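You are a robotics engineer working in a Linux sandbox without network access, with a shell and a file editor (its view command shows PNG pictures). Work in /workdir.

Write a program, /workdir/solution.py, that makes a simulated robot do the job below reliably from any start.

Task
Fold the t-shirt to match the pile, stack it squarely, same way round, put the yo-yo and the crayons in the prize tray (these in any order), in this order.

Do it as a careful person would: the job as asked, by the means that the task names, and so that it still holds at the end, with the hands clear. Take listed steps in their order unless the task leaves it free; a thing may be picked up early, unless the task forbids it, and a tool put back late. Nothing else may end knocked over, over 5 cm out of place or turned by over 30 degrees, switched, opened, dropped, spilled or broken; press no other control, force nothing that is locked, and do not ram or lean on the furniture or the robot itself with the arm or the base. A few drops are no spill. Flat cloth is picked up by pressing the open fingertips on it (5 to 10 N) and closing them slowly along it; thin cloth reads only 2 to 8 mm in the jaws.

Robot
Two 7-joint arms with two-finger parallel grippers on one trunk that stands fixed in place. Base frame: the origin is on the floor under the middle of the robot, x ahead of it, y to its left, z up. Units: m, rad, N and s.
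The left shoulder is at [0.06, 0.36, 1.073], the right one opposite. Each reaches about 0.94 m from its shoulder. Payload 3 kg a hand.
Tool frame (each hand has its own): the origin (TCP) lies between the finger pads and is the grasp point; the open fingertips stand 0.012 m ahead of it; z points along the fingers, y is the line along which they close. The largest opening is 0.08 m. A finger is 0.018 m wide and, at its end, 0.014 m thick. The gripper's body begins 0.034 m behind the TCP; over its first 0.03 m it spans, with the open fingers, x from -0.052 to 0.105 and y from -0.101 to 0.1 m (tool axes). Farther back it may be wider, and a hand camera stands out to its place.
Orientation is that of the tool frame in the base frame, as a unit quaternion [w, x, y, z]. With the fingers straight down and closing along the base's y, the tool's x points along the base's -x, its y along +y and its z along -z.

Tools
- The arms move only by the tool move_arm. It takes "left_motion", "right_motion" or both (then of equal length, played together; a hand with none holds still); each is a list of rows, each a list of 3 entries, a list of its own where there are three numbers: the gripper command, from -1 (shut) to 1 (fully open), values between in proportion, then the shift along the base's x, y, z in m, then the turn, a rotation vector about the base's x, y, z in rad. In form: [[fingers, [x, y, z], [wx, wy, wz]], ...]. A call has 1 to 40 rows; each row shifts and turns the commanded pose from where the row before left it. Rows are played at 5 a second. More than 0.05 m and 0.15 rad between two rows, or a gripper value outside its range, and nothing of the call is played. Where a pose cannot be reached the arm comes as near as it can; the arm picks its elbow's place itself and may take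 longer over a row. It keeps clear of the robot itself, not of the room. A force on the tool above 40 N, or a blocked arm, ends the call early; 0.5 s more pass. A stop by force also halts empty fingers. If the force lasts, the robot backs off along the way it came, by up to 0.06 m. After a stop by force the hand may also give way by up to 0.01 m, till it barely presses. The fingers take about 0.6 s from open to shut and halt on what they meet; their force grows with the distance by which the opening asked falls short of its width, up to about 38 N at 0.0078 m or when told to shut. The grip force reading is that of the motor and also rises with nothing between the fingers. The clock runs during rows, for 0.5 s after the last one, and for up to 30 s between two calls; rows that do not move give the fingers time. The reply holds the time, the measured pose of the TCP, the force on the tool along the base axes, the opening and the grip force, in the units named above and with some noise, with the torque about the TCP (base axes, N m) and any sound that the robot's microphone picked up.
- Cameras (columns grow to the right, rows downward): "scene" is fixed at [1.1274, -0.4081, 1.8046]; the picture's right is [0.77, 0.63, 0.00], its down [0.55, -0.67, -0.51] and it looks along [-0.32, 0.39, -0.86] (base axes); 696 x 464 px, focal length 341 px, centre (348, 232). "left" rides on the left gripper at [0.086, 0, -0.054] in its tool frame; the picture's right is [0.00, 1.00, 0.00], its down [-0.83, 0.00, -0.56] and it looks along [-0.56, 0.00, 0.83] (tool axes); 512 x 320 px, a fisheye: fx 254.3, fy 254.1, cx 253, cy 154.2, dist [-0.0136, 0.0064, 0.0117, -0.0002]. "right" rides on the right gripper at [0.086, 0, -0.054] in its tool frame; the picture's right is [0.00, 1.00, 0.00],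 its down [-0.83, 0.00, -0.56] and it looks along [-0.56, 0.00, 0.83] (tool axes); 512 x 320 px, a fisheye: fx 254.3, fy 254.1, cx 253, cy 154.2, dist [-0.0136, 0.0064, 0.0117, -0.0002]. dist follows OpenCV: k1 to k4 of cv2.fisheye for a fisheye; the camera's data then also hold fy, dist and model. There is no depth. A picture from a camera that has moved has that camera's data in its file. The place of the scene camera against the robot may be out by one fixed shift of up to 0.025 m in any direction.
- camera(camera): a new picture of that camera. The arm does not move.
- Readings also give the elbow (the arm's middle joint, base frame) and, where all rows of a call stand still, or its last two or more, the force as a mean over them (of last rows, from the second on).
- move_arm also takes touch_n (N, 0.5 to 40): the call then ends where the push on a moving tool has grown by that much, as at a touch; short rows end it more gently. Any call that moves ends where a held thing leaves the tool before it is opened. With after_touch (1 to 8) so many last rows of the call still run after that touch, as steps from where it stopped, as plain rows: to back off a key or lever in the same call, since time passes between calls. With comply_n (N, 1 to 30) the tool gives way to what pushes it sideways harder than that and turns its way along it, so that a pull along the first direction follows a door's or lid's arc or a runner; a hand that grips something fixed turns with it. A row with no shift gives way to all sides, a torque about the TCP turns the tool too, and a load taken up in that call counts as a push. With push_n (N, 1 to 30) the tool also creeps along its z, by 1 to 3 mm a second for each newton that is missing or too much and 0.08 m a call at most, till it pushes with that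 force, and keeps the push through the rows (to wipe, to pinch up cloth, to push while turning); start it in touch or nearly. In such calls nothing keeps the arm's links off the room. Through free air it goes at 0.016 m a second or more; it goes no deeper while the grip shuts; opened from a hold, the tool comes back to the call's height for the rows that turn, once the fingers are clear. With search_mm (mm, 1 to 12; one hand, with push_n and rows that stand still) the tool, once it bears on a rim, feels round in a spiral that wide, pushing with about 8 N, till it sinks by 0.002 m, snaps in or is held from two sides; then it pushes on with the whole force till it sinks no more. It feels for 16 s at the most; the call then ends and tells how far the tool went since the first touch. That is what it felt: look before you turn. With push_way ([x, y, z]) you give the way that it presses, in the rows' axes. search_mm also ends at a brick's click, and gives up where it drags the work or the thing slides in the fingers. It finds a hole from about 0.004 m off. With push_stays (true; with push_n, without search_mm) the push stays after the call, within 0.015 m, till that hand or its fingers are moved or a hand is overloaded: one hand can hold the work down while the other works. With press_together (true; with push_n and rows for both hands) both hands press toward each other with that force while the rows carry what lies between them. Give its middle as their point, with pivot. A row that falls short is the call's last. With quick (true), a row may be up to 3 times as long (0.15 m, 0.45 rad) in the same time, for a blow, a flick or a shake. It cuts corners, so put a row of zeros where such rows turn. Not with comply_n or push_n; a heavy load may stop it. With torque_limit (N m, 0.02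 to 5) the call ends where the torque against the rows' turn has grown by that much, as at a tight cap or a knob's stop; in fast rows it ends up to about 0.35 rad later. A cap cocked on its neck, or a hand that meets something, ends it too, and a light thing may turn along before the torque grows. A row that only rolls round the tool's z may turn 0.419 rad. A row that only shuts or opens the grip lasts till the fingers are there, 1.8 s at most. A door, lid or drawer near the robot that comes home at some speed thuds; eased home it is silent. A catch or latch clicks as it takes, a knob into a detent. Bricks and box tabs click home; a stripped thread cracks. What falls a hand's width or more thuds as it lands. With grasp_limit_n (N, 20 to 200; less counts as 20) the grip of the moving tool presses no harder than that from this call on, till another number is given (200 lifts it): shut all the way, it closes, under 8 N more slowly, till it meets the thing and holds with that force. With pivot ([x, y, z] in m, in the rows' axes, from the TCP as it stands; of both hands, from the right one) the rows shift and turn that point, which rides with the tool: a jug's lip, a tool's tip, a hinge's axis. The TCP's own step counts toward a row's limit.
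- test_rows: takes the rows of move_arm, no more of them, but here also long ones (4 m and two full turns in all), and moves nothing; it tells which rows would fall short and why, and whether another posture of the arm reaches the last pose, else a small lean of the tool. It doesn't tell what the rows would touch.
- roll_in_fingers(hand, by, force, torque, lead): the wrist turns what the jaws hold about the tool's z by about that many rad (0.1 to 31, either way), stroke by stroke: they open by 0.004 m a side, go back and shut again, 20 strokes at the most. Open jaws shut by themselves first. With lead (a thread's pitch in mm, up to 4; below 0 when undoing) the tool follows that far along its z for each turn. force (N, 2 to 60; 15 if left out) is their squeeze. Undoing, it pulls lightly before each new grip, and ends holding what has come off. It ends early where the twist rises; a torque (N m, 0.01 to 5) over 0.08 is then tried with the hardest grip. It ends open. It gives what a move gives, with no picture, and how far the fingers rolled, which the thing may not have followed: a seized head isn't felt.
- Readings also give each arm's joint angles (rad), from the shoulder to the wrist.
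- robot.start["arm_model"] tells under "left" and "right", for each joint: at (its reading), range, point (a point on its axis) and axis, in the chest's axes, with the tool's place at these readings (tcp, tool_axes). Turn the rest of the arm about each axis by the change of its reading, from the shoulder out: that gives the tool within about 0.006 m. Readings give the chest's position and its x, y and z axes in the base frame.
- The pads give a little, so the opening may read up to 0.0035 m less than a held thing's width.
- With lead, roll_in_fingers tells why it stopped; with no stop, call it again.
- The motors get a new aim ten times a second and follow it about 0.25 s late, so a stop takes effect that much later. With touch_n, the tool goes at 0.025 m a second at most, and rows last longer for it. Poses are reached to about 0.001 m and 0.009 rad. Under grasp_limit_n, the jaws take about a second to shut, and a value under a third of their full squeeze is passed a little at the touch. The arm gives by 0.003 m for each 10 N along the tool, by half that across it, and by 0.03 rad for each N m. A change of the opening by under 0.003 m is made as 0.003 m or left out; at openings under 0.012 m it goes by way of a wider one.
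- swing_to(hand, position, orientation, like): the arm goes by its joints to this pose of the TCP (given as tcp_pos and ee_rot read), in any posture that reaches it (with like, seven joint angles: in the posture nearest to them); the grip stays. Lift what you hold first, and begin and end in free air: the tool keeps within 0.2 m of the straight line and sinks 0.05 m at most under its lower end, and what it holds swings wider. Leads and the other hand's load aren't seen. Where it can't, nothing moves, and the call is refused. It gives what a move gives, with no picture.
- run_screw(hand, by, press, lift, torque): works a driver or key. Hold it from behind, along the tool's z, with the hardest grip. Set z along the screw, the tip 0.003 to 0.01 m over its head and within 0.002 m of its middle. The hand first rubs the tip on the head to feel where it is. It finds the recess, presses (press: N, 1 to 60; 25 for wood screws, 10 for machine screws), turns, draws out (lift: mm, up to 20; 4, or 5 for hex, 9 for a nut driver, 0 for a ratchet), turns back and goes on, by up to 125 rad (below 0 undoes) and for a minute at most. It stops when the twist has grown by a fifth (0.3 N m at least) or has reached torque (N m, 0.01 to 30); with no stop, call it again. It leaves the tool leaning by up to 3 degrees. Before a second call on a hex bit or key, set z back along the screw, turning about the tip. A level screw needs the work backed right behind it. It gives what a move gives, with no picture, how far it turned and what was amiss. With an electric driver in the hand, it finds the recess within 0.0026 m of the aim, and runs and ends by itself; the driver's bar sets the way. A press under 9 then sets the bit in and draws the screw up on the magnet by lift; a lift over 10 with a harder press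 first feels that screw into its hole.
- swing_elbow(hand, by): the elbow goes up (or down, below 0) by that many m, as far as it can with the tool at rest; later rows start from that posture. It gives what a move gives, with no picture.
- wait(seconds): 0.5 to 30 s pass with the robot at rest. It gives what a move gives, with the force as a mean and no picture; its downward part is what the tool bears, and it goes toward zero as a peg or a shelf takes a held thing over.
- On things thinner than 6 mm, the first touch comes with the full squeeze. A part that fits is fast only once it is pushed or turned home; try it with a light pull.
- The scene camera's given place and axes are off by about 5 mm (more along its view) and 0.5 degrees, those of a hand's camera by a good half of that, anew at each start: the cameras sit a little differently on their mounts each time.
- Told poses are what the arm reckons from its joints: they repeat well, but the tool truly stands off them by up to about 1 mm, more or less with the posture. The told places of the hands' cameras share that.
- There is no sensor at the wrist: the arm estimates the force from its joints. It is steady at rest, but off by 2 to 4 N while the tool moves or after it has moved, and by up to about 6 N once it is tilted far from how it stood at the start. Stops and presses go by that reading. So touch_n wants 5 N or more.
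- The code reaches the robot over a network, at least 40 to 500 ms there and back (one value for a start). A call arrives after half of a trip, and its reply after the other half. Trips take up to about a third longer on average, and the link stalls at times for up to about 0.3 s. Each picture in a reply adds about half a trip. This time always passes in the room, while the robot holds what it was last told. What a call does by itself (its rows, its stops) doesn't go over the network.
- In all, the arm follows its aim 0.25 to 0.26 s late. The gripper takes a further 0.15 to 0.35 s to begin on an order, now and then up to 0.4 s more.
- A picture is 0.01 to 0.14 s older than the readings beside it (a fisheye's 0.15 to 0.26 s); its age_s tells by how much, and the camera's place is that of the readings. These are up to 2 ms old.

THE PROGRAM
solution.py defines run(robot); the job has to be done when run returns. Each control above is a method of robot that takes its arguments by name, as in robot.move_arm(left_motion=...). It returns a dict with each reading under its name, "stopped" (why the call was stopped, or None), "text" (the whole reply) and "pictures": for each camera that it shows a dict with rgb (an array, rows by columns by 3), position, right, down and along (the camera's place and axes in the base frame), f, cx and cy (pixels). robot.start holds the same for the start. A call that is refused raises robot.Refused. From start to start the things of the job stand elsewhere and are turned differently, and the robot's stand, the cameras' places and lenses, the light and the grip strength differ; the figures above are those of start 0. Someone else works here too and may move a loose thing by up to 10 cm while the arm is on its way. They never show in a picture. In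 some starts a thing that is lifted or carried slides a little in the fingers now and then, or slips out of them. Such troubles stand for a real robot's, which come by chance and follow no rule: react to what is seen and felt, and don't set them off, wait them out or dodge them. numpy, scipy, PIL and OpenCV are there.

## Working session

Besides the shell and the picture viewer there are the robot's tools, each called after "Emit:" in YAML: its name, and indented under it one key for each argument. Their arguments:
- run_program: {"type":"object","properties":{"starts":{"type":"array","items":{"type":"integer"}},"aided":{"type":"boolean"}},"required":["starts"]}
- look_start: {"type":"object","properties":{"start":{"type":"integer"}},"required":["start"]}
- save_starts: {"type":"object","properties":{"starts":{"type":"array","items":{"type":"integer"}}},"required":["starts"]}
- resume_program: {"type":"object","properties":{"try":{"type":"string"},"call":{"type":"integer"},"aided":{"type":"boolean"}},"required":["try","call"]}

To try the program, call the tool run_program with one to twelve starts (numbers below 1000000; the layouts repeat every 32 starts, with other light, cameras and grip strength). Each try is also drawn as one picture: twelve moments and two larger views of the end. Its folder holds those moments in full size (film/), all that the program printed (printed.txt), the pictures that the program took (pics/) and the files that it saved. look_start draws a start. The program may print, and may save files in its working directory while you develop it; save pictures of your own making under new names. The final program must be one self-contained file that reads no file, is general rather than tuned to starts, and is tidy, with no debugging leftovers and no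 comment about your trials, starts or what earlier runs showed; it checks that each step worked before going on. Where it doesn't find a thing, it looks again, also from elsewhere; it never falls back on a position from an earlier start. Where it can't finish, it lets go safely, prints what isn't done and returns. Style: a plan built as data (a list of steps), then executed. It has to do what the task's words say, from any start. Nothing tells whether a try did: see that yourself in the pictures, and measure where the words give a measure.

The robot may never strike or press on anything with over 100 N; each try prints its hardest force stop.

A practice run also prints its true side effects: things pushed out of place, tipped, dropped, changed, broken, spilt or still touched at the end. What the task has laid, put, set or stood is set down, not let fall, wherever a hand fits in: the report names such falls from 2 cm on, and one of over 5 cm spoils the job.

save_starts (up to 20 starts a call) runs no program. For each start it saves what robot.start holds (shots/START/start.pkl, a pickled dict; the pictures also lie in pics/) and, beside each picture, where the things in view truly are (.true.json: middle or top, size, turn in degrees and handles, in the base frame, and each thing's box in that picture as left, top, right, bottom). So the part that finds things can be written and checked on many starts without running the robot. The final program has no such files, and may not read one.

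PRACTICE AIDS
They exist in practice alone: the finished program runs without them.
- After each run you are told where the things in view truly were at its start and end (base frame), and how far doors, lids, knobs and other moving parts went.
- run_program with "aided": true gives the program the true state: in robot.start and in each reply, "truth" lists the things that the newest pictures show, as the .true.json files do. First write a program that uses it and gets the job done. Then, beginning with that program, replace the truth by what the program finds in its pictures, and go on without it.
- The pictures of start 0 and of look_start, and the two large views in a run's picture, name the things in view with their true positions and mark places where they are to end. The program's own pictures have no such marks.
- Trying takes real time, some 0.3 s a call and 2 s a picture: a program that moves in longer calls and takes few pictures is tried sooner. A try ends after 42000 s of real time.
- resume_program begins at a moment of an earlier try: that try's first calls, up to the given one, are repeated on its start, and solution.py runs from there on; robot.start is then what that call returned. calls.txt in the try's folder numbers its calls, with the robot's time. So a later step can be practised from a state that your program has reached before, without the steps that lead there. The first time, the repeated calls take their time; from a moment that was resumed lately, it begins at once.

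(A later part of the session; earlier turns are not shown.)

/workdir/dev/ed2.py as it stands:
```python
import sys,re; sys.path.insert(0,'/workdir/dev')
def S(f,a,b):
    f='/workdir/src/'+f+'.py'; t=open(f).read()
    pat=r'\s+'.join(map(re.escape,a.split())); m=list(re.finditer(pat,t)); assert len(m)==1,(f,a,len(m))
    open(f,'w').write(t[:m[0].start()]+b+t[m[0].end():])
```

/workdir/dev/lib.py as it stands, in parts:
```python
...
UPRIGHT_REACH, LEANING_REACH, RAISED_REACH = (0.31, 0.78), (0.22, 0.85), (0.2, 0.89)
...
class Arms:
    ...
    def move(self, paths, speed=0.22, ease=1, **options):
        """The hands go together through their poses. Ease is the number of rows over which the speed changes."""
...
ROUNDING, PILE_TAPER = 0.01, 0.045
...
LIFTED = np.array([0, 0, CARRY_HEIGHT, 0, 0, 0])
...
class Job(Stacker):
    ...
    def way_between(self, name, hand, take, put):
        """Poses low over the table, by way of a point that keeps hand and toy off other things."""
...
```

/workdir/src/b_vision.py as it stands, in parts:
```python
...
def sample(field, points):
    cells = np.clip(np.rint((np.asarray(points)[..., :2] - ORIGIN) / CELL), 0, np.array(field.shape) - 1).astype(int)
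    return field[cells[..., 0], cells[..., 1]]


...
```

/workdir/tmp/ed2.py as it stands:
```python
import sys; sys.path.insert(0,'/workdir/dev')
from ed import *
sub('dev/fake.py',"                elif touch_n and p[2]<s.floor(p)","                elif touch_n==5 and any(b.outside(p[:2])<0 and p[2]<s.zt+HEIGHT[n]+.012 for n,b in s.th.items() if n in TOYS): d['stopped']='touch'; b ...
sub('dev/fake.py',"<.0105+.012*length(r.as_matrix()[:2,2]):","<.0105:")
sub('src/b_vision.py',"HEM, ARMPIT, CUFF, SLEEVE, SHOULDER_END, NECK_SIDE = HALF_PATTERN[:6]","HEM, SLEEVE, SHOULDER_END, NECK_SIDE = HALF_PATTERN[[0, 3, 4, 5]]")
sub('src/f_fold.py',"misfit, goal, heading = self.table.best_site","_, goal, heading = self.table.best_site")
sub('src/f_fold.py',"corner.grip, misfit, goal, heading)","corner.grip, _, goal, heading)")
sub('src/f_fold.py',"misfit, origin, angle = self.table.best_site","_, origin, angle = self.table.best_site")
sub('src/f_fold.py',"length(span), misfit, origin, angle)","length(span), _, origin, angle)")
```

```bash
cd /workdir; cat dev/fin2.py; cat dev/pics.py; grep -n "" runs/045_start280/calls.txt | sed -n '125,190p' | cut -c1-170
```

```text
"""fin2.py batch z1 z2 ... (tray 'top' z of each start): the stacked shirts from above in the pile's axes, for final-form runs"""
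import sys
sys.path.insert(0,'/workdir/dev')
from pics import *
def blob(p,z):
    v=p.from_above(z); c=target(p,z); bl=things_in(v,'cloth',length(GRID-c)<.35)
    b=min(bl,key=lambda b:length(GRID[b].mean(0)-c),default=None)
    return (b,v) if b is not None and length(GRID[b].mean(0)-c)<.1 else (None,v)
ims=[]
for d,z in zip(sorted(glob.glob(f'/workdir/runs/{sys.argv[1]}_start*')),map(float,sys.argv[2:])):
    z-=.004; P=load(d.split('/')[-1]); B=[blob(p,z+.02)[0] for p in P]; L=[Box.around(GRID[b]).size[0] if b is not None else 0 for b in B]
    for i in range(1,len(P)-1):
        if L[i]>.42 and .2<L[i+1]<.33 and .2<L[i-1] and P[i+1].n-P[i].n>8 and P[i].n-P[i-1].n<6 and i>10 and (i+2>=len(P) or L[i+2]<.4 or P[i+2].n-P[i+1].n>6):
            v=P[i-1].from_above(z+.031); c=GRID[B[i+1]].mean(0); st=Box.around(GRID[blob(P[i],z+.004)[0]])
            b=things_in(v,'cloth',(length(GRID-c)<.19)&((st.outside(GRID)>0)|(st.size[0]>.52)))[0]; pile=Box.around(outline_of(b)); le=lettering(b,v)
            pile=pile.facing(pile.angle+np.pi/2*pile.local(le).std(0).argmin()); pile=pile.facing(pile.angle+np.pi*(pile.local(le)[:,0].mean()>0))
            p=P[i+1]; b,v=blob(p,z+.0585); o=pile.local(outline_of(b)); x,y=(o-o.mean(0)).T
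            box=Box.around(o,np.mean([np.polyfit(x[e],y[e],1)[0] for e in [(np.abs(x)<.07)&(y*s>0) for s in (1,-1)]])); x,y=box.local(o).T
            out=max(np.max(y*s)-np.median(s*y[(np.abs(x)<.08)&(y*s>0)]) for s in (1,-1))
            print(d[-3:],p.name,'pile',pile.size,'size',box.size,'edges',np.r_[-o.min(0),o.max(0)]-np.tile(pile.size/2,2),'out %.3f turn %.1f print %.3f'%(out,np.degrees(box.angle),box.local(pile.local(lettering(b,v)).mean(0))[1]))
            g=np.linspace(.15,-.15,330); pts=pile.place(np.stack(np.meshgrid(g,g,indexing='ij'),-1))
            im=cv2.remap(np.ascontiguousarray(p.rgb[...,::-1]),*p.pixels(at_height(pts,z+.06)),cv2.INTER_CUBIC)
            h=np.int32(pile.size[::-1]/2*1100); cv2.rectangle(im,tuple((165-h).tolist()),tuple((165+h).tolist()),(255,255,255),1)
            cv2.putText(im,d.split('start')[1],(2,12),0,.45,(0,255,255)); ims.append(im)
mont(ims)
"""pics.py run z [first last] : the run's hand pictures from above -> tmp/m.png"""
import sys,glob,json
sys.path.insert(0,'/workdir/dev')
from lib import *
def load(run):
    out=[];casts={}
    for f in sorted(glob.glob(f'/workdir/runs/{run}/pics/*.json'),key=lambda f:int(f.split('/')[-1].split('_')[0])):
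        n=f.split('/')[-1][:-5]; h=n.split('_')[1]
        if n.startswith('000') or h=='scene': continue
        p=Picture(dict(json.load(open(f)),rgb=cv2.imread(f[:-4]+'png')[...,::-1]),casts.get(h)); casts[h]=p.cast; p.name=n; p.n=int(n.split('_')[0]); out.append(p)
    return out
def target(p,z):
    c=p.camera; d=unit(c['along']*np.cos(.226)-c['down']*np.sin(.226)); return (p.position+d*(z-p.position[2])/d[2])[:2]
def top(p,z,c=None,half=(.28,.36),px=500):
    c=target(p,z) if c is None else c
    g=np.stack(np.meshgrid(*[np.linspace(h,-h,int(2*h*px)) for h in half],indexing='ij'),-1)+c
    im=cv2.remap(np.ascontiguousarray(p.rgb[...,::-1]),*p.pixels(at_height(g,z)),cv2.INTER_CUBIC); cv2.putText(im,p.name,(2,12),0,.45,(0,255,255)); return im
def mont(ims,c=4,out='/workdir/tmp/m.png'):
    c=min(c,len(ims)); ims=ims+[0*ims[0]]*(-len(ims)%c); cv2.imwrite(out,np.vstack([np.hstack(ims[i:i+c]) for i in range(0,len(ims),c)]))
if __name__=='__main__':
    z=float(sys.argv[2]); a,b=map(int,sys.argv[3:5]) if len(sys.argv)>3 else (0,9999)
    mont([top(p,z) for p in load(sys.argv[1]) if a<=p.n<=b])
125:125 344.7 s move_arm
126:126 344.8 s camera
127:127 348.9 s move_arm
128:128 352.7 s move_arm
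129:129 352.8 s camera
130:130 355.4 s move_arm
131:131 361.8 s move_arm
132:132 366.0 s move_arm
133:133 367.2 s move_arm
134:134 368.6 s move_arm
135:135 374.0 s move_arm
136:136 376.2 s swing_to
137:137 376.3 s camera
138:138 379.0 s move_arm
139:139 379.1 s camera
140:140 384.1 s move_arm
141:141 387.9 s move_arm
142:142 388.0 s camera
143:143 390.7 s move_arm
144:144 394.6 s move_arm
145:145 398.8 s move_arm
146:146 400.0 s move_arm
147:147 401.4 s move_arm
148:148 403.4 s move_arm
149:149 403.5 s camera
150:150 405.1 s move_arm
151:151 405.1 s camera
152:152 406.7 s move_arm
153:153 406.8 s camera
154:154 408.9 s move_arm
155:155 409.0 s camera
156:156 413.0 s move_arm
157:157 416.9 s move_arm
158:158 416.9 s camera
159:159 419.2 s move_arm
160:160 423.2 s move_arm
161:161 426.1 s move_arm
162:162 427.6 s move_arm
163:163 430.5 s move_arm
164:164 431.9 s move_arm
165:165 434.8 s move_arm
166:166 438.5 s move_arm
167:167 440.1 s move_arm
168:168 441.6 s move_arm
169:169 442.8 s move_arm
170:170 444.0 s move_arm
171:171 446.6 s move_arm
172:172 446.7 s camera
173:173 448.6 s move_arm
174:174 448.7 s camera
175:175 450.5 s move_arm
176:176 450.5 s camera
177:177 452.3 s move_arm
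178:178 452.4 s camera
179:179 454.3 s move_arm
180:180 454.4 s camera
181:181 456.5 s move_arm
182:182 456.6 s camera
183:183 458.4 s move_arm
184:184 458.5 s camera
185:185 461.8 s move_arm
```

View /workdir/runs/045_start280/film.png

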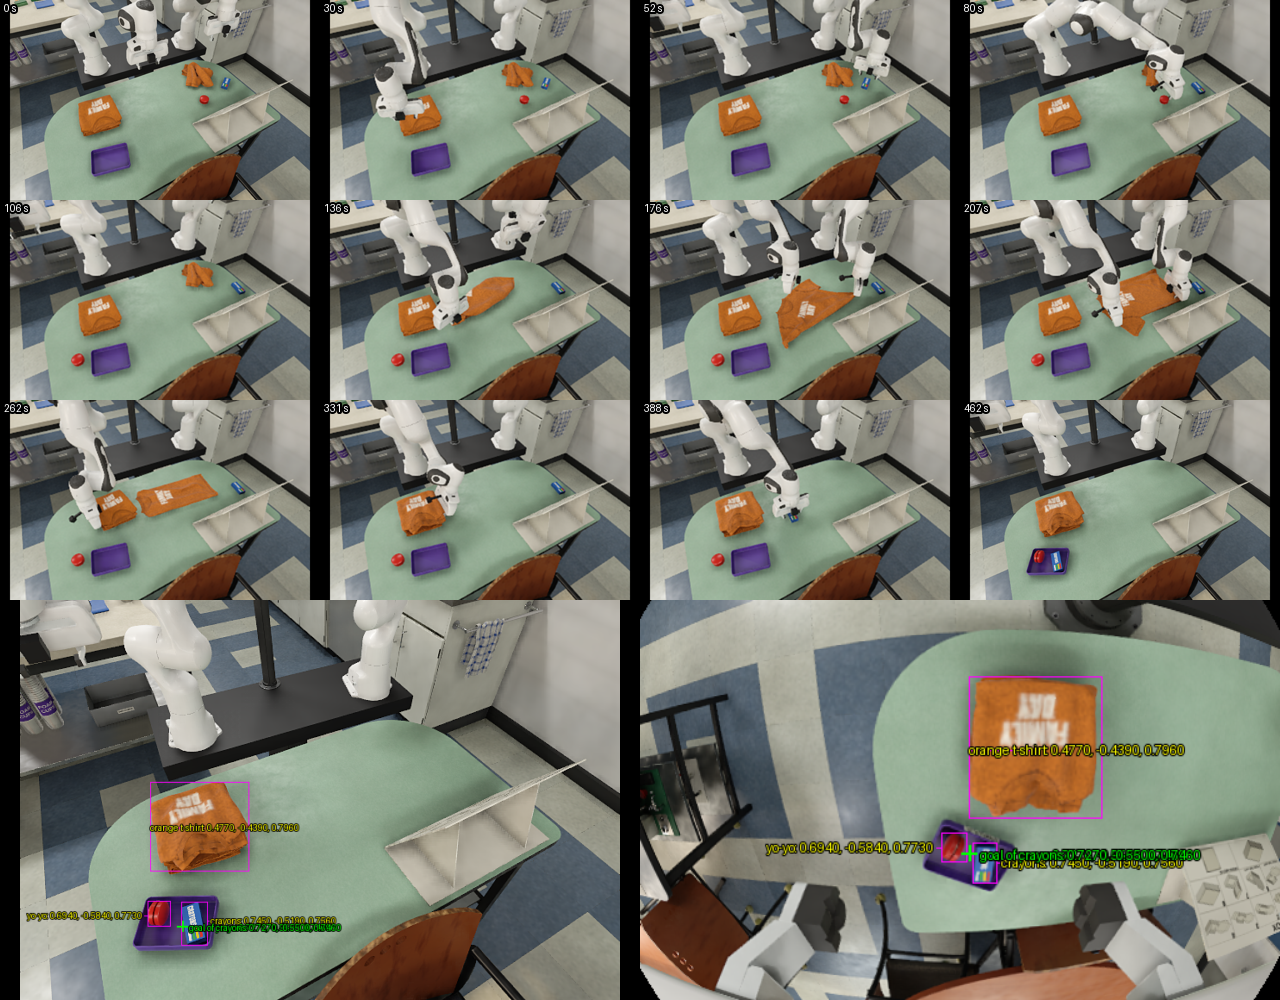

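```bash
cd /workdir; python3 - <<'E'
import cv2,glob,numpy as np
fs=[f for n in (149,153,155,158,172,174,176,178,184) for f in glob.glob(f'runs/045_start280/pics/{n}_*.png')]
ims=[]
for f in fs:
    im=cv2.imread(f); cv2.putText(im,f.split('/')[-1],(5,15),0,.5,(0,255,255)); ims.append(cv2.resize(im,(448,280)))
cv2.imwrite('tmp/m.png',np.vstack([np.hstack(ims[i:i+3]) for i in (0,3,6)]))
E
ls runs/045_start280/ runs/045_start280/film; ls runs/045_start280/pics | tail -30 | tr '\n' ' '
```

```text
runs/045_start280/:
calls.txt
film
film.png
pics
printed.txt
solution.py

runs/045_start280/film:
00_0s.png
01_30s.png
02_52s.png
03_80s.png
04_106s.png
05_136s.png
06_176s.png
07_207s.png
08_262s.png
09_331s.png
10_388s.png
11_462s.png
172_right.json 172_right.png 174_right.json 174_right.png 177_right.json 177_right.png 185_right.json 185_right.png 187_right.json 187_right.png 189_right.json 189_right.png 192_right.json 192_right.png 195_right.json 195_right.png 210_right.json 210_right.png 212_right.json 212_right.png 214_right.json 214_right.png 216_right.json 216_right.png 219_right.json 219_right.png 221_right.json 221_right.png 223_right.json 223_right.png Traceback (most recent call last):
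  File "<stdin>", line 6, in <module>
    return _nx.concatenate(arrs, 1, dtype=dtype, casting=casting)
           ~~~~~~~~~~~~~~~^^^^^^^^^^^^^^^^^^^^^^^^^^^^^^^^^^^^^^^
ValueError: need at least one array to concatenate
```

View /workdir/tmp/m.png

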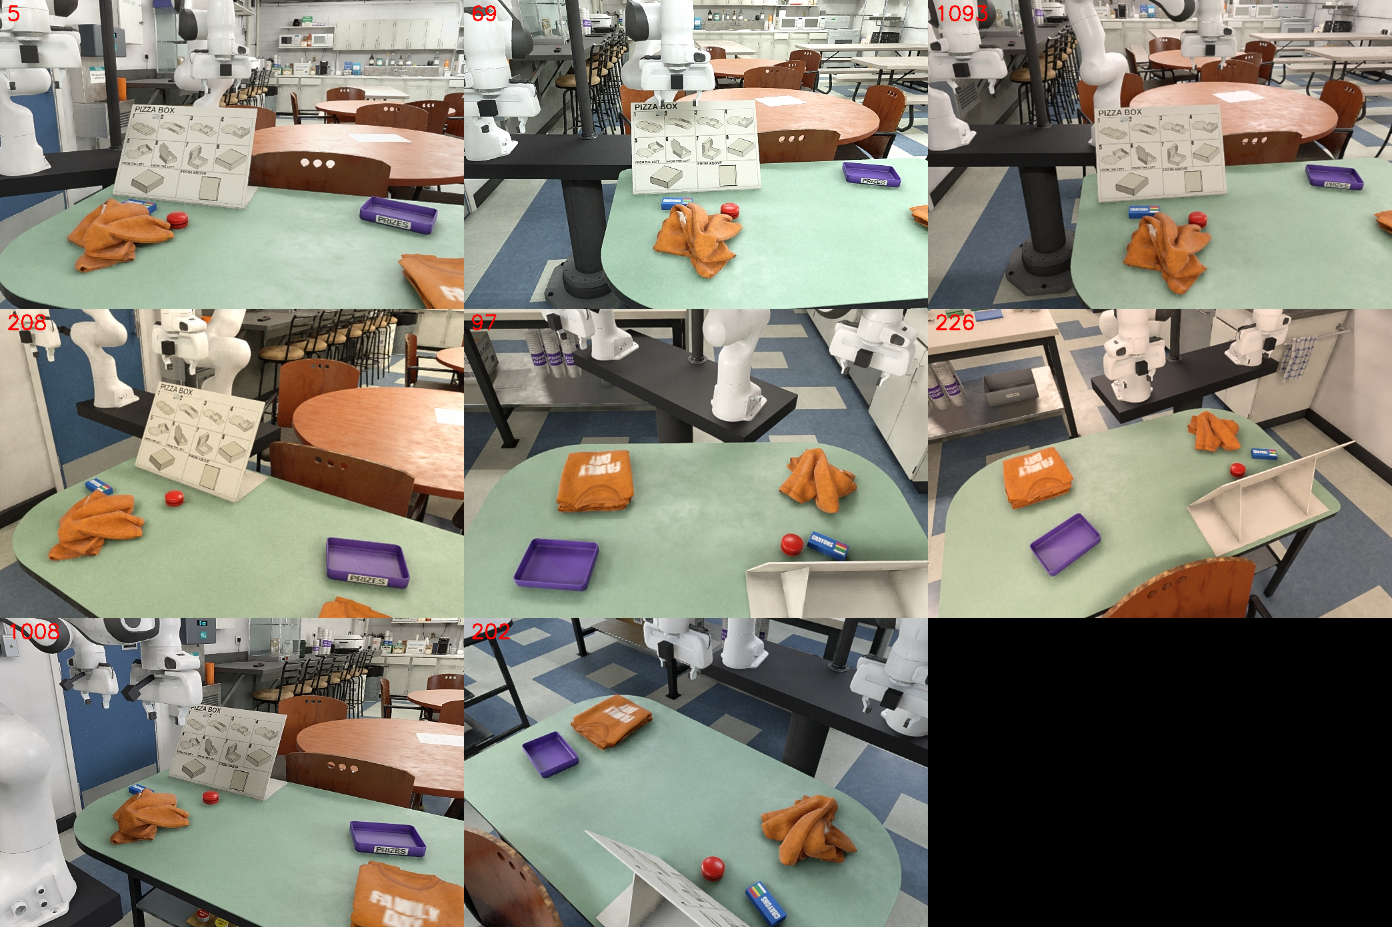

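```bash
cd /workdir; cat > dev/raw.py <<'E'
"""raw.py run n... : raw hand pictures -> tmp/m.png"""
import cv2,glob,sys,numpy as np
ims=[]
for f in [f for n in sys.argv[2:] for f in glob.glob(f'/workdir/runs/{sys.argv[1]}/pics/{int(n):03d}_*.png')]:
    im=cv2.imread(f); cv2.putText(im,f.split('/')[-1],(5,15),0,.5,(0,255,255)); ims.append(cv2.resize(im,(400,250),interpolation=cv2.INTER_AREA))
c=min(3,len(ims)); ims+=[0*ims[0]]*(-len(ims)%c); cv2.imwrite('/workdir/tmp/m.png',np.vstack([np.hstack(ims[i:i+c]) for i in range(0,len(ims),c)]))
E
python3 dev/raw.py 045_start280 189 192 195 210 212 223 && echo ok
```

```text
ok
```

View /workdir/tmp/m.png

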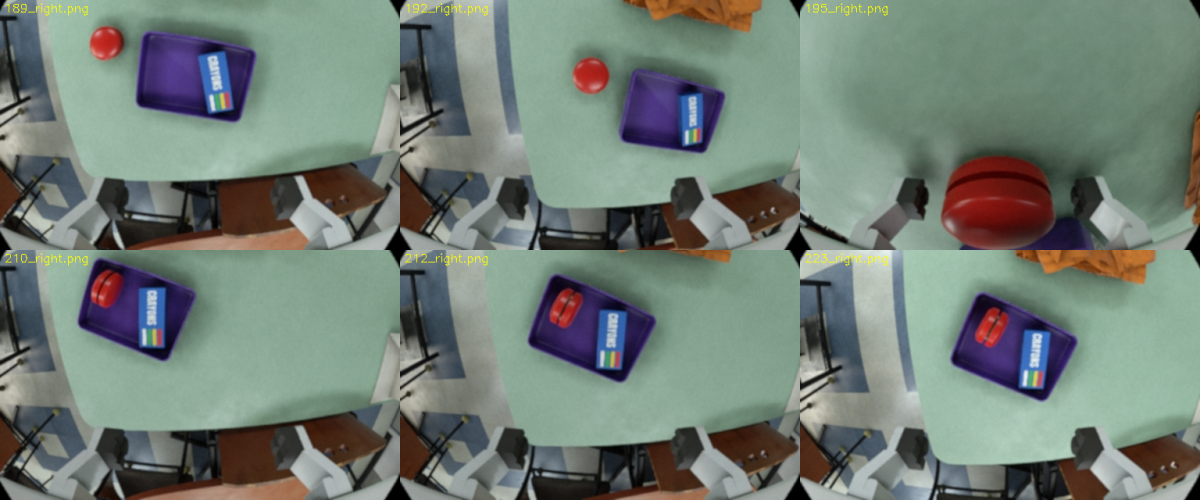

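```bash
cd /workdir; python3 dev/fin2.py 045 .748 .743 .74 .741 .745 .748 .736 .751 .735 .751 .737 .746
```

```text
269 137_right pile [0.233 0.219] size [0.239 0.218] edges [-0.008  0.002  0.018  0.   ] out 0.006 turn -2.4 print -0.001
270 122_right pile [0.234 0.211] size [0.251 0.225] edges [0.002 0.006 0.017 0.012] out 0.005 turn 2.7 print 0.001
271 127_right pile [0.23  0.208] size [0.24  0.207] edges [ 0.     0.002  0.01  -0.002] out 0.003 turn 0.1 print 0.006
273 148_right pile [0.228 0.206] size [0.241 0.214] edges [0.007 0.003 0.006 0.004] out 0.004 turn 0.0 print 0.004
274 132_right pile [0.227 0.214] size [0.234 0.229] edges [ 0.015  0.016 -0.008 -0.   ] out 0.010 turn 0.0 print 0.010
275 146_right pile [0.231 0.209] size [0.241 0.241] edges [0.002 0.01  0.003 0.022] out 0.008 turn 3.2 print -0.006
276 155_right pile [0.228 0.214] size [0.246 0.223] edges [0.002 0.005 0.011 0.006] out 0.008 turn 4.1 print 0.003
277 143_right pile [0.231 0.208] size [0.238 0.233] edges [0.005 0.013 0.002 0.012] out 0.005 turn 2.0 print -0.005
278 125_right pile [0.23  0.205] size [0.239 0.2  ] edges [ 0.    -0.003  0.01   0.002] out 0.005 turn -1.6 print -0.000
278 192_right pile [0.23  0.205] size [0.246 0.216] edges [-0.002  0.005  0.017  0.008] out 0.003 turn -1.1 print -0.009
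279 142_right pile [0.231 0.225] size [0.25  0.223] edges [ 0.     0.001  0.025 -0.   ] out 0.004 turn -3.9 print 0.010
280 145_right pile [0.232 0.218] size [0.246 0.229] edges [ 0.005 -0.003  0.007  0.015] out 0.007 turn 3.3 print -0.004
```

View /workdir/tmp/m.png

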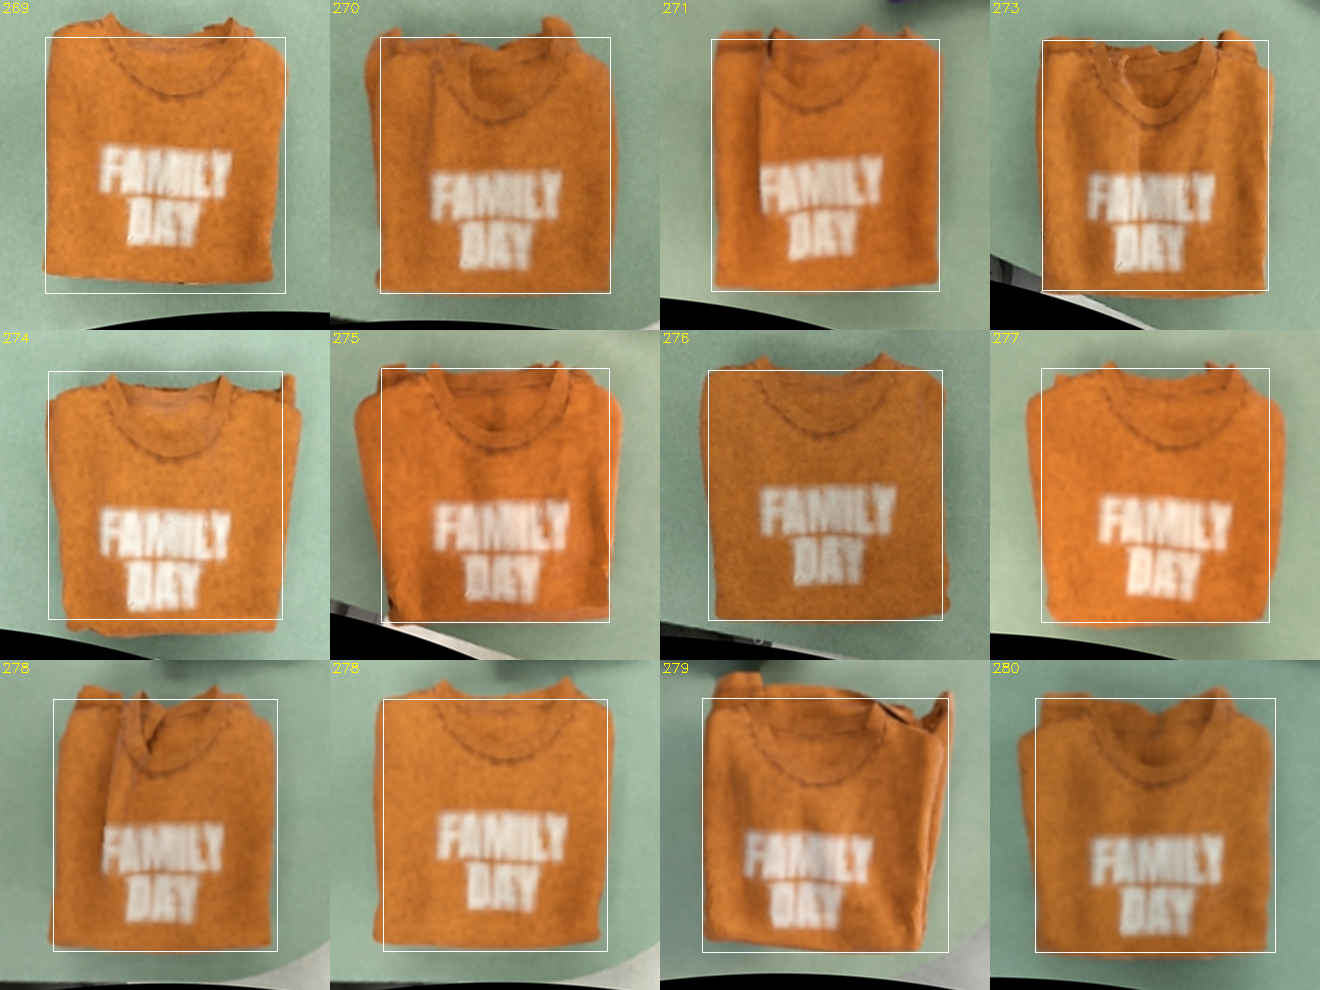

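```bash
cd /workdir; cat src/c_arms.py src/d_table.py
```

```text
# ---------------------------------------------------------------- the arms
# A pose is [x, y, z, yaw, lean x, lean y]. At yaw 0 the jaws close along y and the camera is on the robot's side;
# the lean is how far, and which way, the fingers point away from straight down.

SIDE = {'left': 1, 'right': -1}
OTHER = {'left': 'right', 'right': 'left'}
SHOULDER = {hand: np.array([0.06, 0.36 * side, 1.073]) for hand, side in SIDE.items()}
WRIST_BACK, WRIST_ASIDE = 0.207, 0.088
EASY_STRETCH, UTMOST_STRETCH, SAFE_STRETCH = (0.26, 0.695), (0.26, 0.714), (0.24, 0.715)
UPRIGHT_REACH, LEANING_REACH, RAISED_REACH = (0.31, 0.78), (0.22, 0.85), (0.2, 0.89)
NEAR_HAND_REACH, FAR_HAND_REACH, STACKING_REACH = (0.33, 0.85), (0.25, 0.77), (0.23, 0.85)
YAW_MIDDLE, YAW_PLAY = -0.785, 2.65
FINGERTIP, WIDE_OPEN = 0.012, 0.08
CAMERA_PLACE, CAMERA_SIGHT = np.array([0.086, 0, -0.054]), unit([-0.36, 0, 0.93])
HAND_BALLS = np.array([[0, 0.065, -0.065], [0, -0.065, -0.065], [0.07, 0, -0.065], [0, 0, -0.14], [0, 0, -0.25]])
BALL_RADII = np.array([0.07, 0.07, 0.07, 0.09, 0.17])
ROW_TIME, OUT_OF_REACH = 0.2, 'out of reach'
LOOKOUT = {hand: np.array([0.52, 0.36 * side, 1.33, 0, -0.42, 0]) for hand, side in SIDE.items()}
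ASIDE = {hand: np.array([0.42, 0.58 * side, 1.25, 0, -0.2, 0]) for hand, side in SIDE.items()}


def tool_axes(pose):
    turn = Rotation.from_rotvec([pose[5], -pose[4], 0]) * Rotation.from_rotvec([0, 0, pose[3]])
    return turn.as_matrix() * [-1, 1, -1]


def overstretch(hand, position, leans, limits=EASY_STRETCH):
    """How much too near to the shoulder, or too far from it, the wrist would be."""
    tilt = length(leans)[..., None]
    fingers = np.concatenate([leans * np.sinc(tilt / np.pi), -np.cos(tilt)], -1)
    arm = position - WRIST_BACK * fingers - SHOULDER[hand]
    stretch = np.hypot((arm * fingers).sum(-1), length(np.cross(arm, fingers)) - WRIST_ASIDE)
    return np.maximum(np.maximum(limits[0] - stretch, stretch - limits[1]), 0)


def pose_at(hand, position, yaw, lean=(0, 0), level=False, limits=EASY_STRETCH):
    """A pose with as little added lean as the reach asks for. A level one keeps both fingertips equally high."""
    position = np.asarray(position, float)
    direction = way(yaw) if level else unit((position - SHOULDER[hand])[:2])
    added = np.linspace(-1.2, 1.2, 241)
    leans = lean + added[:, None] * direction
    allowed = (length(leans) <= max(0.8, length(lean))) & ((leans @ direction <= 0.43) | (not level))
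    cost = overstretch(hand, position, leans, limits) + 1e-3 * np.abs(added) + ~allowed
    return np.r_[position, yaw, leans[cost.argmin()]]


def reach_to_spare(hand, points, reach=LEANING_REACH):
    radius = length(np.asarray(points)[..., :2] - SHOULDER[hand][:2])
    return np.minimum(radius - reach[0], reach[1] - radius)


def middle_yaw(hand, position):
    return bearing(position[..., :2] - SHOULDER[hand][:2]) + SIDE[hand] * YAW_MIDDLE


def yaws_for(hand, position, closing):
    """The yaws within the wrist's range at which the jaws close along the given line."""
    middle = middle_yaw(hand, position)
    offsets = wrap(bearing(closing) + np.array([np.pi, -np.pi]) / 2 - middle)
    return middle + offsets[np.abs(offsets) < YAW_PLAY]


def hand_balls(path):
    """The room that a hand and its wrist want at each pose, as the middles of some balls."""
    return np.array([pose[:3] + HAND_BALLS @ tool_axes(pose).T for pose in path])


def crowding(one, other):
    return np.max(BALL_RADII + BALL_RADII[:, None] - length(one[:, None] - other[:, :, None]), initial=0)


def viewing_pose(hand, target, height):
    """The hand's camera looks at the target from that height: from straight above, or as nearly as the arm reaches."""
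    for share in np.arange(0, 0.7, 0.02):
        eye = target + at_height(share * (SHOULDER[hand] - target), height)
        lean = np.array([np.arctan2(target[0] - eye[0], height) + np.arcsin(CAMERA_SIGHT[0]), 0])
        position = eye - tool_axes(np.r_[eye, 0, lean]) @ CAMERA_PLACE
        if not overstretch(hand, position, lean, (0, EASY_STRETCH[1])):
            break
    return pose_at(hand, position, 0, lean)


def shifted(hand, pose, by):
    return pose_at(hand, pose[:3] + by, pose[3], pose[4:])


class Arms:
    def __init__(self, robot):
        self.robot, self.reading, self.casts = robot, robot.start, {}
        self.gap = {hand: self.width(hand) for hand in SIDE}
        self.gap = {h: 0. if robot.start[h + '_grasp_force'] > 3 else self.gap[h] for h in SIDE}; self.calls = self.shots = 0; self.t0 = time.time(); self.truth = {}  #dbg

    def width(self, hand):
        return self.reading[hand + '_gripper_width']

    def pose(self, hand):
        position = np.array(self.reading[hand + '_tcp_pos'])
        axes = Rotation.from_quat(np.roll(self.reading[hand + '_ee_rot'], -1)).as_matrix()
        lean = axes[:2, 2] / np.sinc(np.arccos(np.clip(-axes[2, 2], -1, 1)) / np.pi)
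        yaw = bearing(-Rotation.from_rotvec([-lean[1], lean[0], 0]).apply(axes[:, 0]))
        middle = middle_yaw(hand, position)
        return np.r_[position, middle + wrap(yaw - middle), lean]

    def rows(self, hand, poses):
        axes = [tool_axes(pose) for pose in poses]
        fingers = float(np.clip(2 * self.gap[hand] / WIDE_OPEN - 1, -1, 1))
        return [[fingers, (poses[i + 1] - poses[i])[:3].tolist(),
                 Rotation.from_matrix(axes[i + 1] @ axes[i].T).as_rotvec().tolist()] for i in range(len(poses) - 1)]

    def play(self, rows, **options):
        """Returns why the rows were cut short, if they were."""
        for first in range(0, max(map(len, rows.values())), 40):
            motions = {hand + '_motion': own[first:first + 40] for hand, own in rows.items()}
            self.reading = self.robot.move_arm(**motions, **options)
            d = self.reading; self.calls += 1; log('%3d %-10s t=%.1f r=%.0f' % (self.calls, [n for n in (sys._getframe(k).f_code.co_name for k in range(2, 7)) if n not in ('play', 'follow', 'move', 'jaws', '<listcomp>')][0][:10], d['clock'], time.time() - self.t0), *['%s %s F%s w%.1f q%s' % (h[0], self.pose(h), d[h + '_contact_force'], d[h + '_gripper_width'] * 1e3, np.round(d[h + '_joint angles'], 1)) for h in rows], (d['stopped'] or '')[:70], [l[:260] for l in d['text'].split('\n') if 'reach' in l or 'sound' in l or 'thud' in l] or '')  #dbg
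            if self.reading['stopped'] or OUT_OF_REACH in self.reading['text']:
                return self.reading['stopped'] or OUT_OF_REACH
        return None

    def move(self, paths, speed=0.22, ease=1, **options):
        """The hands go together through their poses. Ease is the number of rows over which the speed changes."""
        paths = {hand: np.atleast_2d(path) for hand, path in paths.items()}
        count = max(map(len, paths.values()))
        stops = np.stack([np.vstack([self.pose(hand), path] + [path[-1]] * (count - len(path)))
                          for hand, path in paths.items()], 1)
        track = [stops[:1]] * ease
        for start, end in zip(stops, stops[1:]):
            step = end - start
            seconds = max(length(step[:, :3]).max() / speed, length(step[:, 3:] * [1, 1.2, 1.2]).max() / 0.65, ROW_TIME)
            track.append(np.linspace(start, end, int(np.ceil(seconds / ROW_TIME)) + 1)[1:])
        track = np.concatenate(track + [stops[-1:]] * (ease - 1))
        track = np.array([track[i:i + ease].mean(0) for i in range(len(track) - ease + 1)])
        track = np.array([[pose_at(hand, pose[:3], pose[3], pose[4:], limits=SAFE_STRETCH)
                           for hand, pose in zip(paths, poses)] for poses in track])
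        for _ in range(3):
            stopped = self.follow(list(paths), track, **options)
            now = np.array([self.pose(hand) for hand in paths])
            reached = length((track - now)[..., :3]).sum(1).argmin()
            if stopped != OUT_OF_REACH or reached > len(track) - 3:
                break
            track = np.concatenate([[now], track[reached + 2:]])
        if not options and length((track[-1] - now)[:, :3]).max() > 0.015:
            raise Trouble(f'a move ended early ({stopped})')
        return stopped

    def follow(self, hands, track, **options):
        """Plays a track of poses, with any step that is too long for a row split up."""
        steps = np.diff(track, axis=0)
        sizes = np.maximum(length(steps[..., :3]) / 0.049, length(steps[..., 3:] * [1, 1.2, 1.2]) / 0.135).max(1)
        pieces = [np.linspace(start, end, int(size) + 2)[1:] for start, end, size in zip(track, track[1:], sizes)]
        track = np.concatenate([track[:1], *pieces])
        return self.play({hand: self.rows(hand, track[:, i]) for i, hand in enumerate(hands)}, **options)

    def shortfall(self, paths):
        """By how much the arms would miss these poses, going there from where they are. An idle one goes aside."""
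        motions, count = {}, max(map(len, paths.values()))
        for hand in SIDE:
            path = paths.get(hand, [ASIDE[hand]] * count)
            approach = np.linspace(self.pose(hand), shifted(hand, path[0], [0, 0, 0.12]), 7)
            approach[1:] = [pose_at(hand, pose[:3], pose[3], pose[4:]) for pose in approach[1:]]
            motions[hand + '_motion'] = self.rows(hand, [*approach, *path])
        misses = re.findall(r'short by (\S+) m and (\S+) rad', (text := self.robot.test_rows(**motions)['text']))
        self.calls += 1; log('%3d test' % self.calls, [p[0][3:] for p in paths.values()], text[:170].replace('\n', '|'))  #dbg
        return max((float(metres) + 0.1 * float(angle) for metres, angle in misses), default=float('short' in text))

    def jaws(self, hands, gap, **options):
        self.gap.update(dict.fromkeys(hands, gap))
        self.play({hand: self.rows(hand, [self.pose(hand)] * 2) for hand in hands}, **options)

    def touch_down(self, hand, distance, force=6):
        """Lowers the hand; returns whether it met something. One stop may be noise, so it takes two at one height."""
        lowest, last = self.pose(hand) - [0, 0, distance, 0, 0, 0], np.inf
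        while self.move({hand: lowest}, speed=0.008, touch_n=force):
            if last - self.pose(hand)[2] < 0.002:
                return True
            last = self.pose(hand)[2]
        return False

    def travel(self, goals, safe_z):
        """Through free air: up to the safe height, across, and down. Hands that are close draw apart to turn."""
        def ways_out(poses):
            between = np.sum([SIDE[hand] * at_height(pose, 0) for hand, pose in poses.items()], 0)
            apart = unit(between) * max(0, 0.36 - length(between)) / 2 * (len(poses) == 2)
            for hand, pose in poses.items():
                off_trunk = max(0, 0.3 - pose[0]) * (SIDE[hand] * pose[1] < 0.1)
                raised = shifted(hand, pose, [off_trunk, 0, max(0, safe_z - pose[2])])
                yield [raised, shifted(hand, raised, SIDE[hand] * apart)] if apart.any() else [raised]
        leaving, coming = ways_out({hand: self.pose(hand) for hand in goals}), ways_out(goals)
        self.move({hand: [*out, *back[::-1], goals[hand]] for hand, out, back in zip(goals, leaving, coming)}, ease=2)

    def untwist(self, hand):
        """With the hand in free air, brings a stray elbow back over the line from shoulder to hand."""
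        joints, pose = self.reading[hand + '_joint angles'], self.pose(hand)
        swing = -SIDE[hand] * float(bearing(pose[:3] - SHOULDER[hand]))
        if abs(joints[2]) > 0.55:
            like = [swing, 0, 0, joints[3], 0, joints[5], float(np.clip(swing + SIDE[hand] * pose[3], -2.8, 2.8))]
            with suppress(self.robot.Refused):
                self.calls += 1  #dbg
                self.reading = self.robot.swing_to(hand=hand, position=self.reading[hand + '_tcp_pos'],
                                                   orientation=self.reading[hand + '_ee_rot'], like=like)
            log('%3d untwist' % self.calls, hand, self.reading['clock'], np.round(joints, 1), np.round(self.reading[hand + '_joint angles'], 1), self.pose(hand) - pose, self.reading['stopped'])  #dbg

    def picture(self, hand):
        if self.width(hand) < WIDE_OPEN - 0.003:
            self.jaws([hand], WIDE_OPEN)
        reply = self.robot.camera(camera=hand)
        self.calls += 1; self.shots += 1; p = reply['pictures'][hand]; name = 'p%03d_%s' % (self.shots, hand); pickle.dump(dict(p, truth=reply.get('truth')), open(name + '.pkl', 'wb')); cv2.imwrite(name + '.png', p['rgb'][..., ::-1]); log('%3d' % self.calls, name, *[{k: v for k, v in t.items() if k not in ('name', 'box', 'corners')} for t in reply.get('truth') or [] if t['name'] == 'orange t-shirt'])  #dbg
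        picture = Picture(reply['pictures'][hand], self.casts.get(hand))
        self.casts[hand] = picture.cast
        return picture


# ---------------------------------------------------------------- what is on the table

TOYS = ('crayons', 'yo-yo')
HEIGHT = {'yo-yo': 0.032, 'crayons': 0.02, 'tray': 0.03}
LEAST_AREA = {'yo-yo': 0.0012, 'crayons': 0.0015, 'tray': 0.01, 'cloth': 0.012}


def things_in(view, kind, region):
    """The blobs of one kind within a region, with their prints and highlights filled in."""
    mask = view[kind] & region
    if kind != 'cloth':
        mask = ~opened(~mask, 0.015)
    return blobs(opened(ndimage.binary_fill_holes(mask), 1.5 * CELL), LEAST_AREA[kind])


def wholly_seen(blob, view):
    return view['seen'][depth(blob) > -0.008].all()


def gripper_skin(gap):
    """Points on the fingers and on the gripper's body, in the tool's axes."""
    fingers = product((-0.011, 0.011), np.outer((1, -1), (gap / 2, gap / 2 + 0.016)).ravel(), (FINGERTIP,))
    body = product(np.linspace(-0.052, 0.105, 12), np.linspace(-0.1, 0.1, 11), (-0.034, -0.1))
    return np.array([*fingers, *body])


class Table:
    """The table top and the things on it, from pictures taken high above it."""

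    def __init__(self, pictures, z):
        self.pictures, self.z = pictures, z
        views = [picture.from_above(z) for picture in pictures]
        bare, seen = (np.sum([view[kind] for view in views], 0) for kind in ('table', 'seen'))
        found = blobs(opened(bare > seen / 2, 0.01), 0.1)
        if not found:
            raise Trouble('no table in sight')
        self.extent = Box.around(GRID[found[0]]).facing(0)
        beyond = self.extent.outside(GRID)
        self.top = hull(blobs(opened((bare > 0) & (beyond < 0), 0.01), 0.1)[0])
        self.things = {}
        for picture in pictures:
            self.note(picture, picture.from_above(z + 0.02))
        known = np.any([view[kind] for view in views for kind in LEAST_AREA], 0)
        unknown = (beyond < -0.01) & ~known & (bare == 0) & (seen > 0)
        self.from_edge = depth(self.top)
        standing = [hull(blob) for blob in blobs(opened(unknown, 0.025), 0.015) if self.from_edge[blob].max() > 0.03]
        self.from_fixtures = -depth(np.any([np.zeros_like(unknown), *standing], 0))
        self.fixtures = self.from_fixtures < 0  #dbg
        self.pile_height, self.pile_topping = 0.06, 0

    def note(self, picture, view):
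        """Keeps, for each thing, the sighting from most nearly above it."""
        found = [(kind, blob) for kind in HEIGHT for blob in things_in(view, kind, self.top)[:1]]
        for blob in things_in(view, 'cloth', self.top)[:2]:
            square = blob.sum() * CELL ** 2 > 0.85 * Box.around(GRID[blob]).size.prod()
            found.append(('pile' if square else 'shirt', blob))
        for name, blob in found:
            box = Box.around(GRID[blob])
            box.slant = length(box.centre - picture.position[:2]) + (not wholly_seen(blob, view))
            if name not in self.things or box.slant < self.things[name].slant:
                self.things[name] = box

    def room(self, points, ignore=()):
        """How far each point is from the table's edge and from the things on it."""
        gaps = [box.outside(points) - 0.02 * (name == 'pile')
                for name, box in self.things.items() if name != 'shirt' and name not in ignore]
        return np.min([sample(self.from_edge, points), sample(self.from_fixtures, points), *gaps], 0)

    def relief(self, points, ignore=()):
        """How high things stand at each point."""
        heights = [np.clip(3.2 * (0.005 - sample(self.from_fixtures, points)), 0, 0.3)]
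        for name, height in {**HEIGHT, 'pile': self.pile_height + self.pile_topping}.items():
            if name in self.things and name not in ignore:
                beyond = self.things[name].outside(points[..., :2])
                heights.append(height * ((beyond < 0.003) & ((beyond > -0.008) | (name != 'tray'))))
        return np.max(heights, 0)

    def clash(self, pose, gap, ignore=(), shifts=np.zeros(3)):
        """How deep the gripper would stand in things, at the pose or at each shift from it."""
        skin = gripper_skin(gap) @ tool_axes(pose).T + pose[:3] + shifts[..., None, :]
        heights = self.relief(skin, ignore)
        return np.max((self.z + heights - skin[..., 2]) * (heights > 0), -1, initial=0)

    def best_site(self, cloth, holds, angles, near, ignore=(), extra_cost=None):
        """Where a piece of work fits: the cloth's points on free table, each hold (hand, point, reach) within reach.

        The angles come in order of preference. Returns the misfit, and the place and angle of the work's axes."""
        origins = GRID[::6, ::6][self.from_edge[::6, ::6] > -0.1]
        sites = []
        for angle in angles:
            cramped = np.maximum(0.025 - self.room(origins[:, None] + turned(cloth, angle), ignore), 0)
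            misfit = cramped.max(1) + 60 * cramped.max(1) ** 2 + 3 * cramped.mean(1)
            misfit += 0.02 * length(origins + turned(cloth.mean(0), angle) - near) + 0.02 * abs(angle - angles[0])
            if extra_cost:
                misfit += extra_cost(origins, angle)
            for hand, point, reach in holds:
                places = origins + turned(point, angle)
                spare = reach_to_spare(hand, places, reach)
                misfit += (1.5 if reach == RAISED_REACH else 5) * np.maximum(0.01 - spare, 0)
                misfit += 0.15 * np.maximum(0.07 - spare, 0)
                if reach != RAISED_REACH:
                    hemmed_in = np.maximum(0.08 + 0.02 * (reach == LEANING_REACH) - sample(self.from_fixtures, places),
                                           0)
                    misfit += (6 if reach == FAR_HAND_REACH else 2) * hemmed_in
                    misfit += sum(0.3 * np.maximum(0.1 - self.things[toy].outside(places), 0)
                                  for toy in TOYS if toy not in ignore)
            sites.append((misfit.min(), origins[misfit.argmin()], angle))
        return min(sites, key=lambda site: site[0])


def angles_about(angle, play, step=0.15):
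    return angle + np.array(sorted(np.arange(-round(play / step), round(play / step) + 1) * step, key=abs))
```

```bash
cd /workdir; cat dev/force.py; cat > tmp/e.py <<'E'
import sys; sys.path.insert(0,'dev')
from ed2 import S
S('g_stack','ROUNDING, PILE_TAPER = 0.01, 0.045','ROUNDING, PILE_TAPER = np.array([0.013, 0.007]), 0.045')
S('g_stack','off_size = np.abs(self.on_pile.size - pile.size - ROUNDING).max()','off_size = np.abs(self.on_pile.size - np.minimum(pile.size, self.home.size) - ROUNDING).max()')
S('g_stack','if pleated or sticking_out > 0.02 or off_edges > 0.027 or off_middle > 0.016 or off_size > 0.026:','if pleated or sticking_out > 0.014 or off_edges > 0.024 or off_middle > 0.016 or off_size > 0.022:')
S('h_toys','TOY_GRIP + 0.016 * is_round','TOY_GRIP + 0.021 * is_round')
S('h_toys','arms.move({hand: self.way_between(name, hand, put, take)}, speed=0.15, ease=2)','arms.move({hand: self.way_between(name, hand, put, take) + LIFTED / 2}, speed=0.15, ease=2)')
S('d_table','''hemmed_in = np.maximum(0.08 + 0.02 * (reach == LEANING_REACH) - sample(self.from_fixtures, places),
                                           0)''','''elbow_room = 0.1 if reach == LEANING_REACH else 0.08
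                    hemmed_in = np.maximum(elbow_room - sample(self.from_fixtures, places), 0)''')
E
python3 tmp/e.py; python3 dev/wrap.py; python3 dev/build.py lib; grep -n "elbow_room" src/*; python3 dev/pics.py 045_start279 0.755 125 175
```

```text
START = int(os.getcwd().split('start')[-1]) if 'start' in os.getcwd() else -1


def fail_once(step):
    action, left = step.action, [1]

    def wrapped(job):
        action(job)
        if left:
            left.pop()
            raise Trouble('forced')
    step.action = wrapped


if START in ():
    fail_once(PLAN[9])
if START in (248, 254):
    fail_once(PLAN[6])
src/d_table.py:102:                    elbow_room = 0.1 if reach == LEANING_REACH else 0.08
src/d_table.py:103:                    hemmed_in = np.maximum(elbow_room - sample(self.from_fixtures, places), 0)
```

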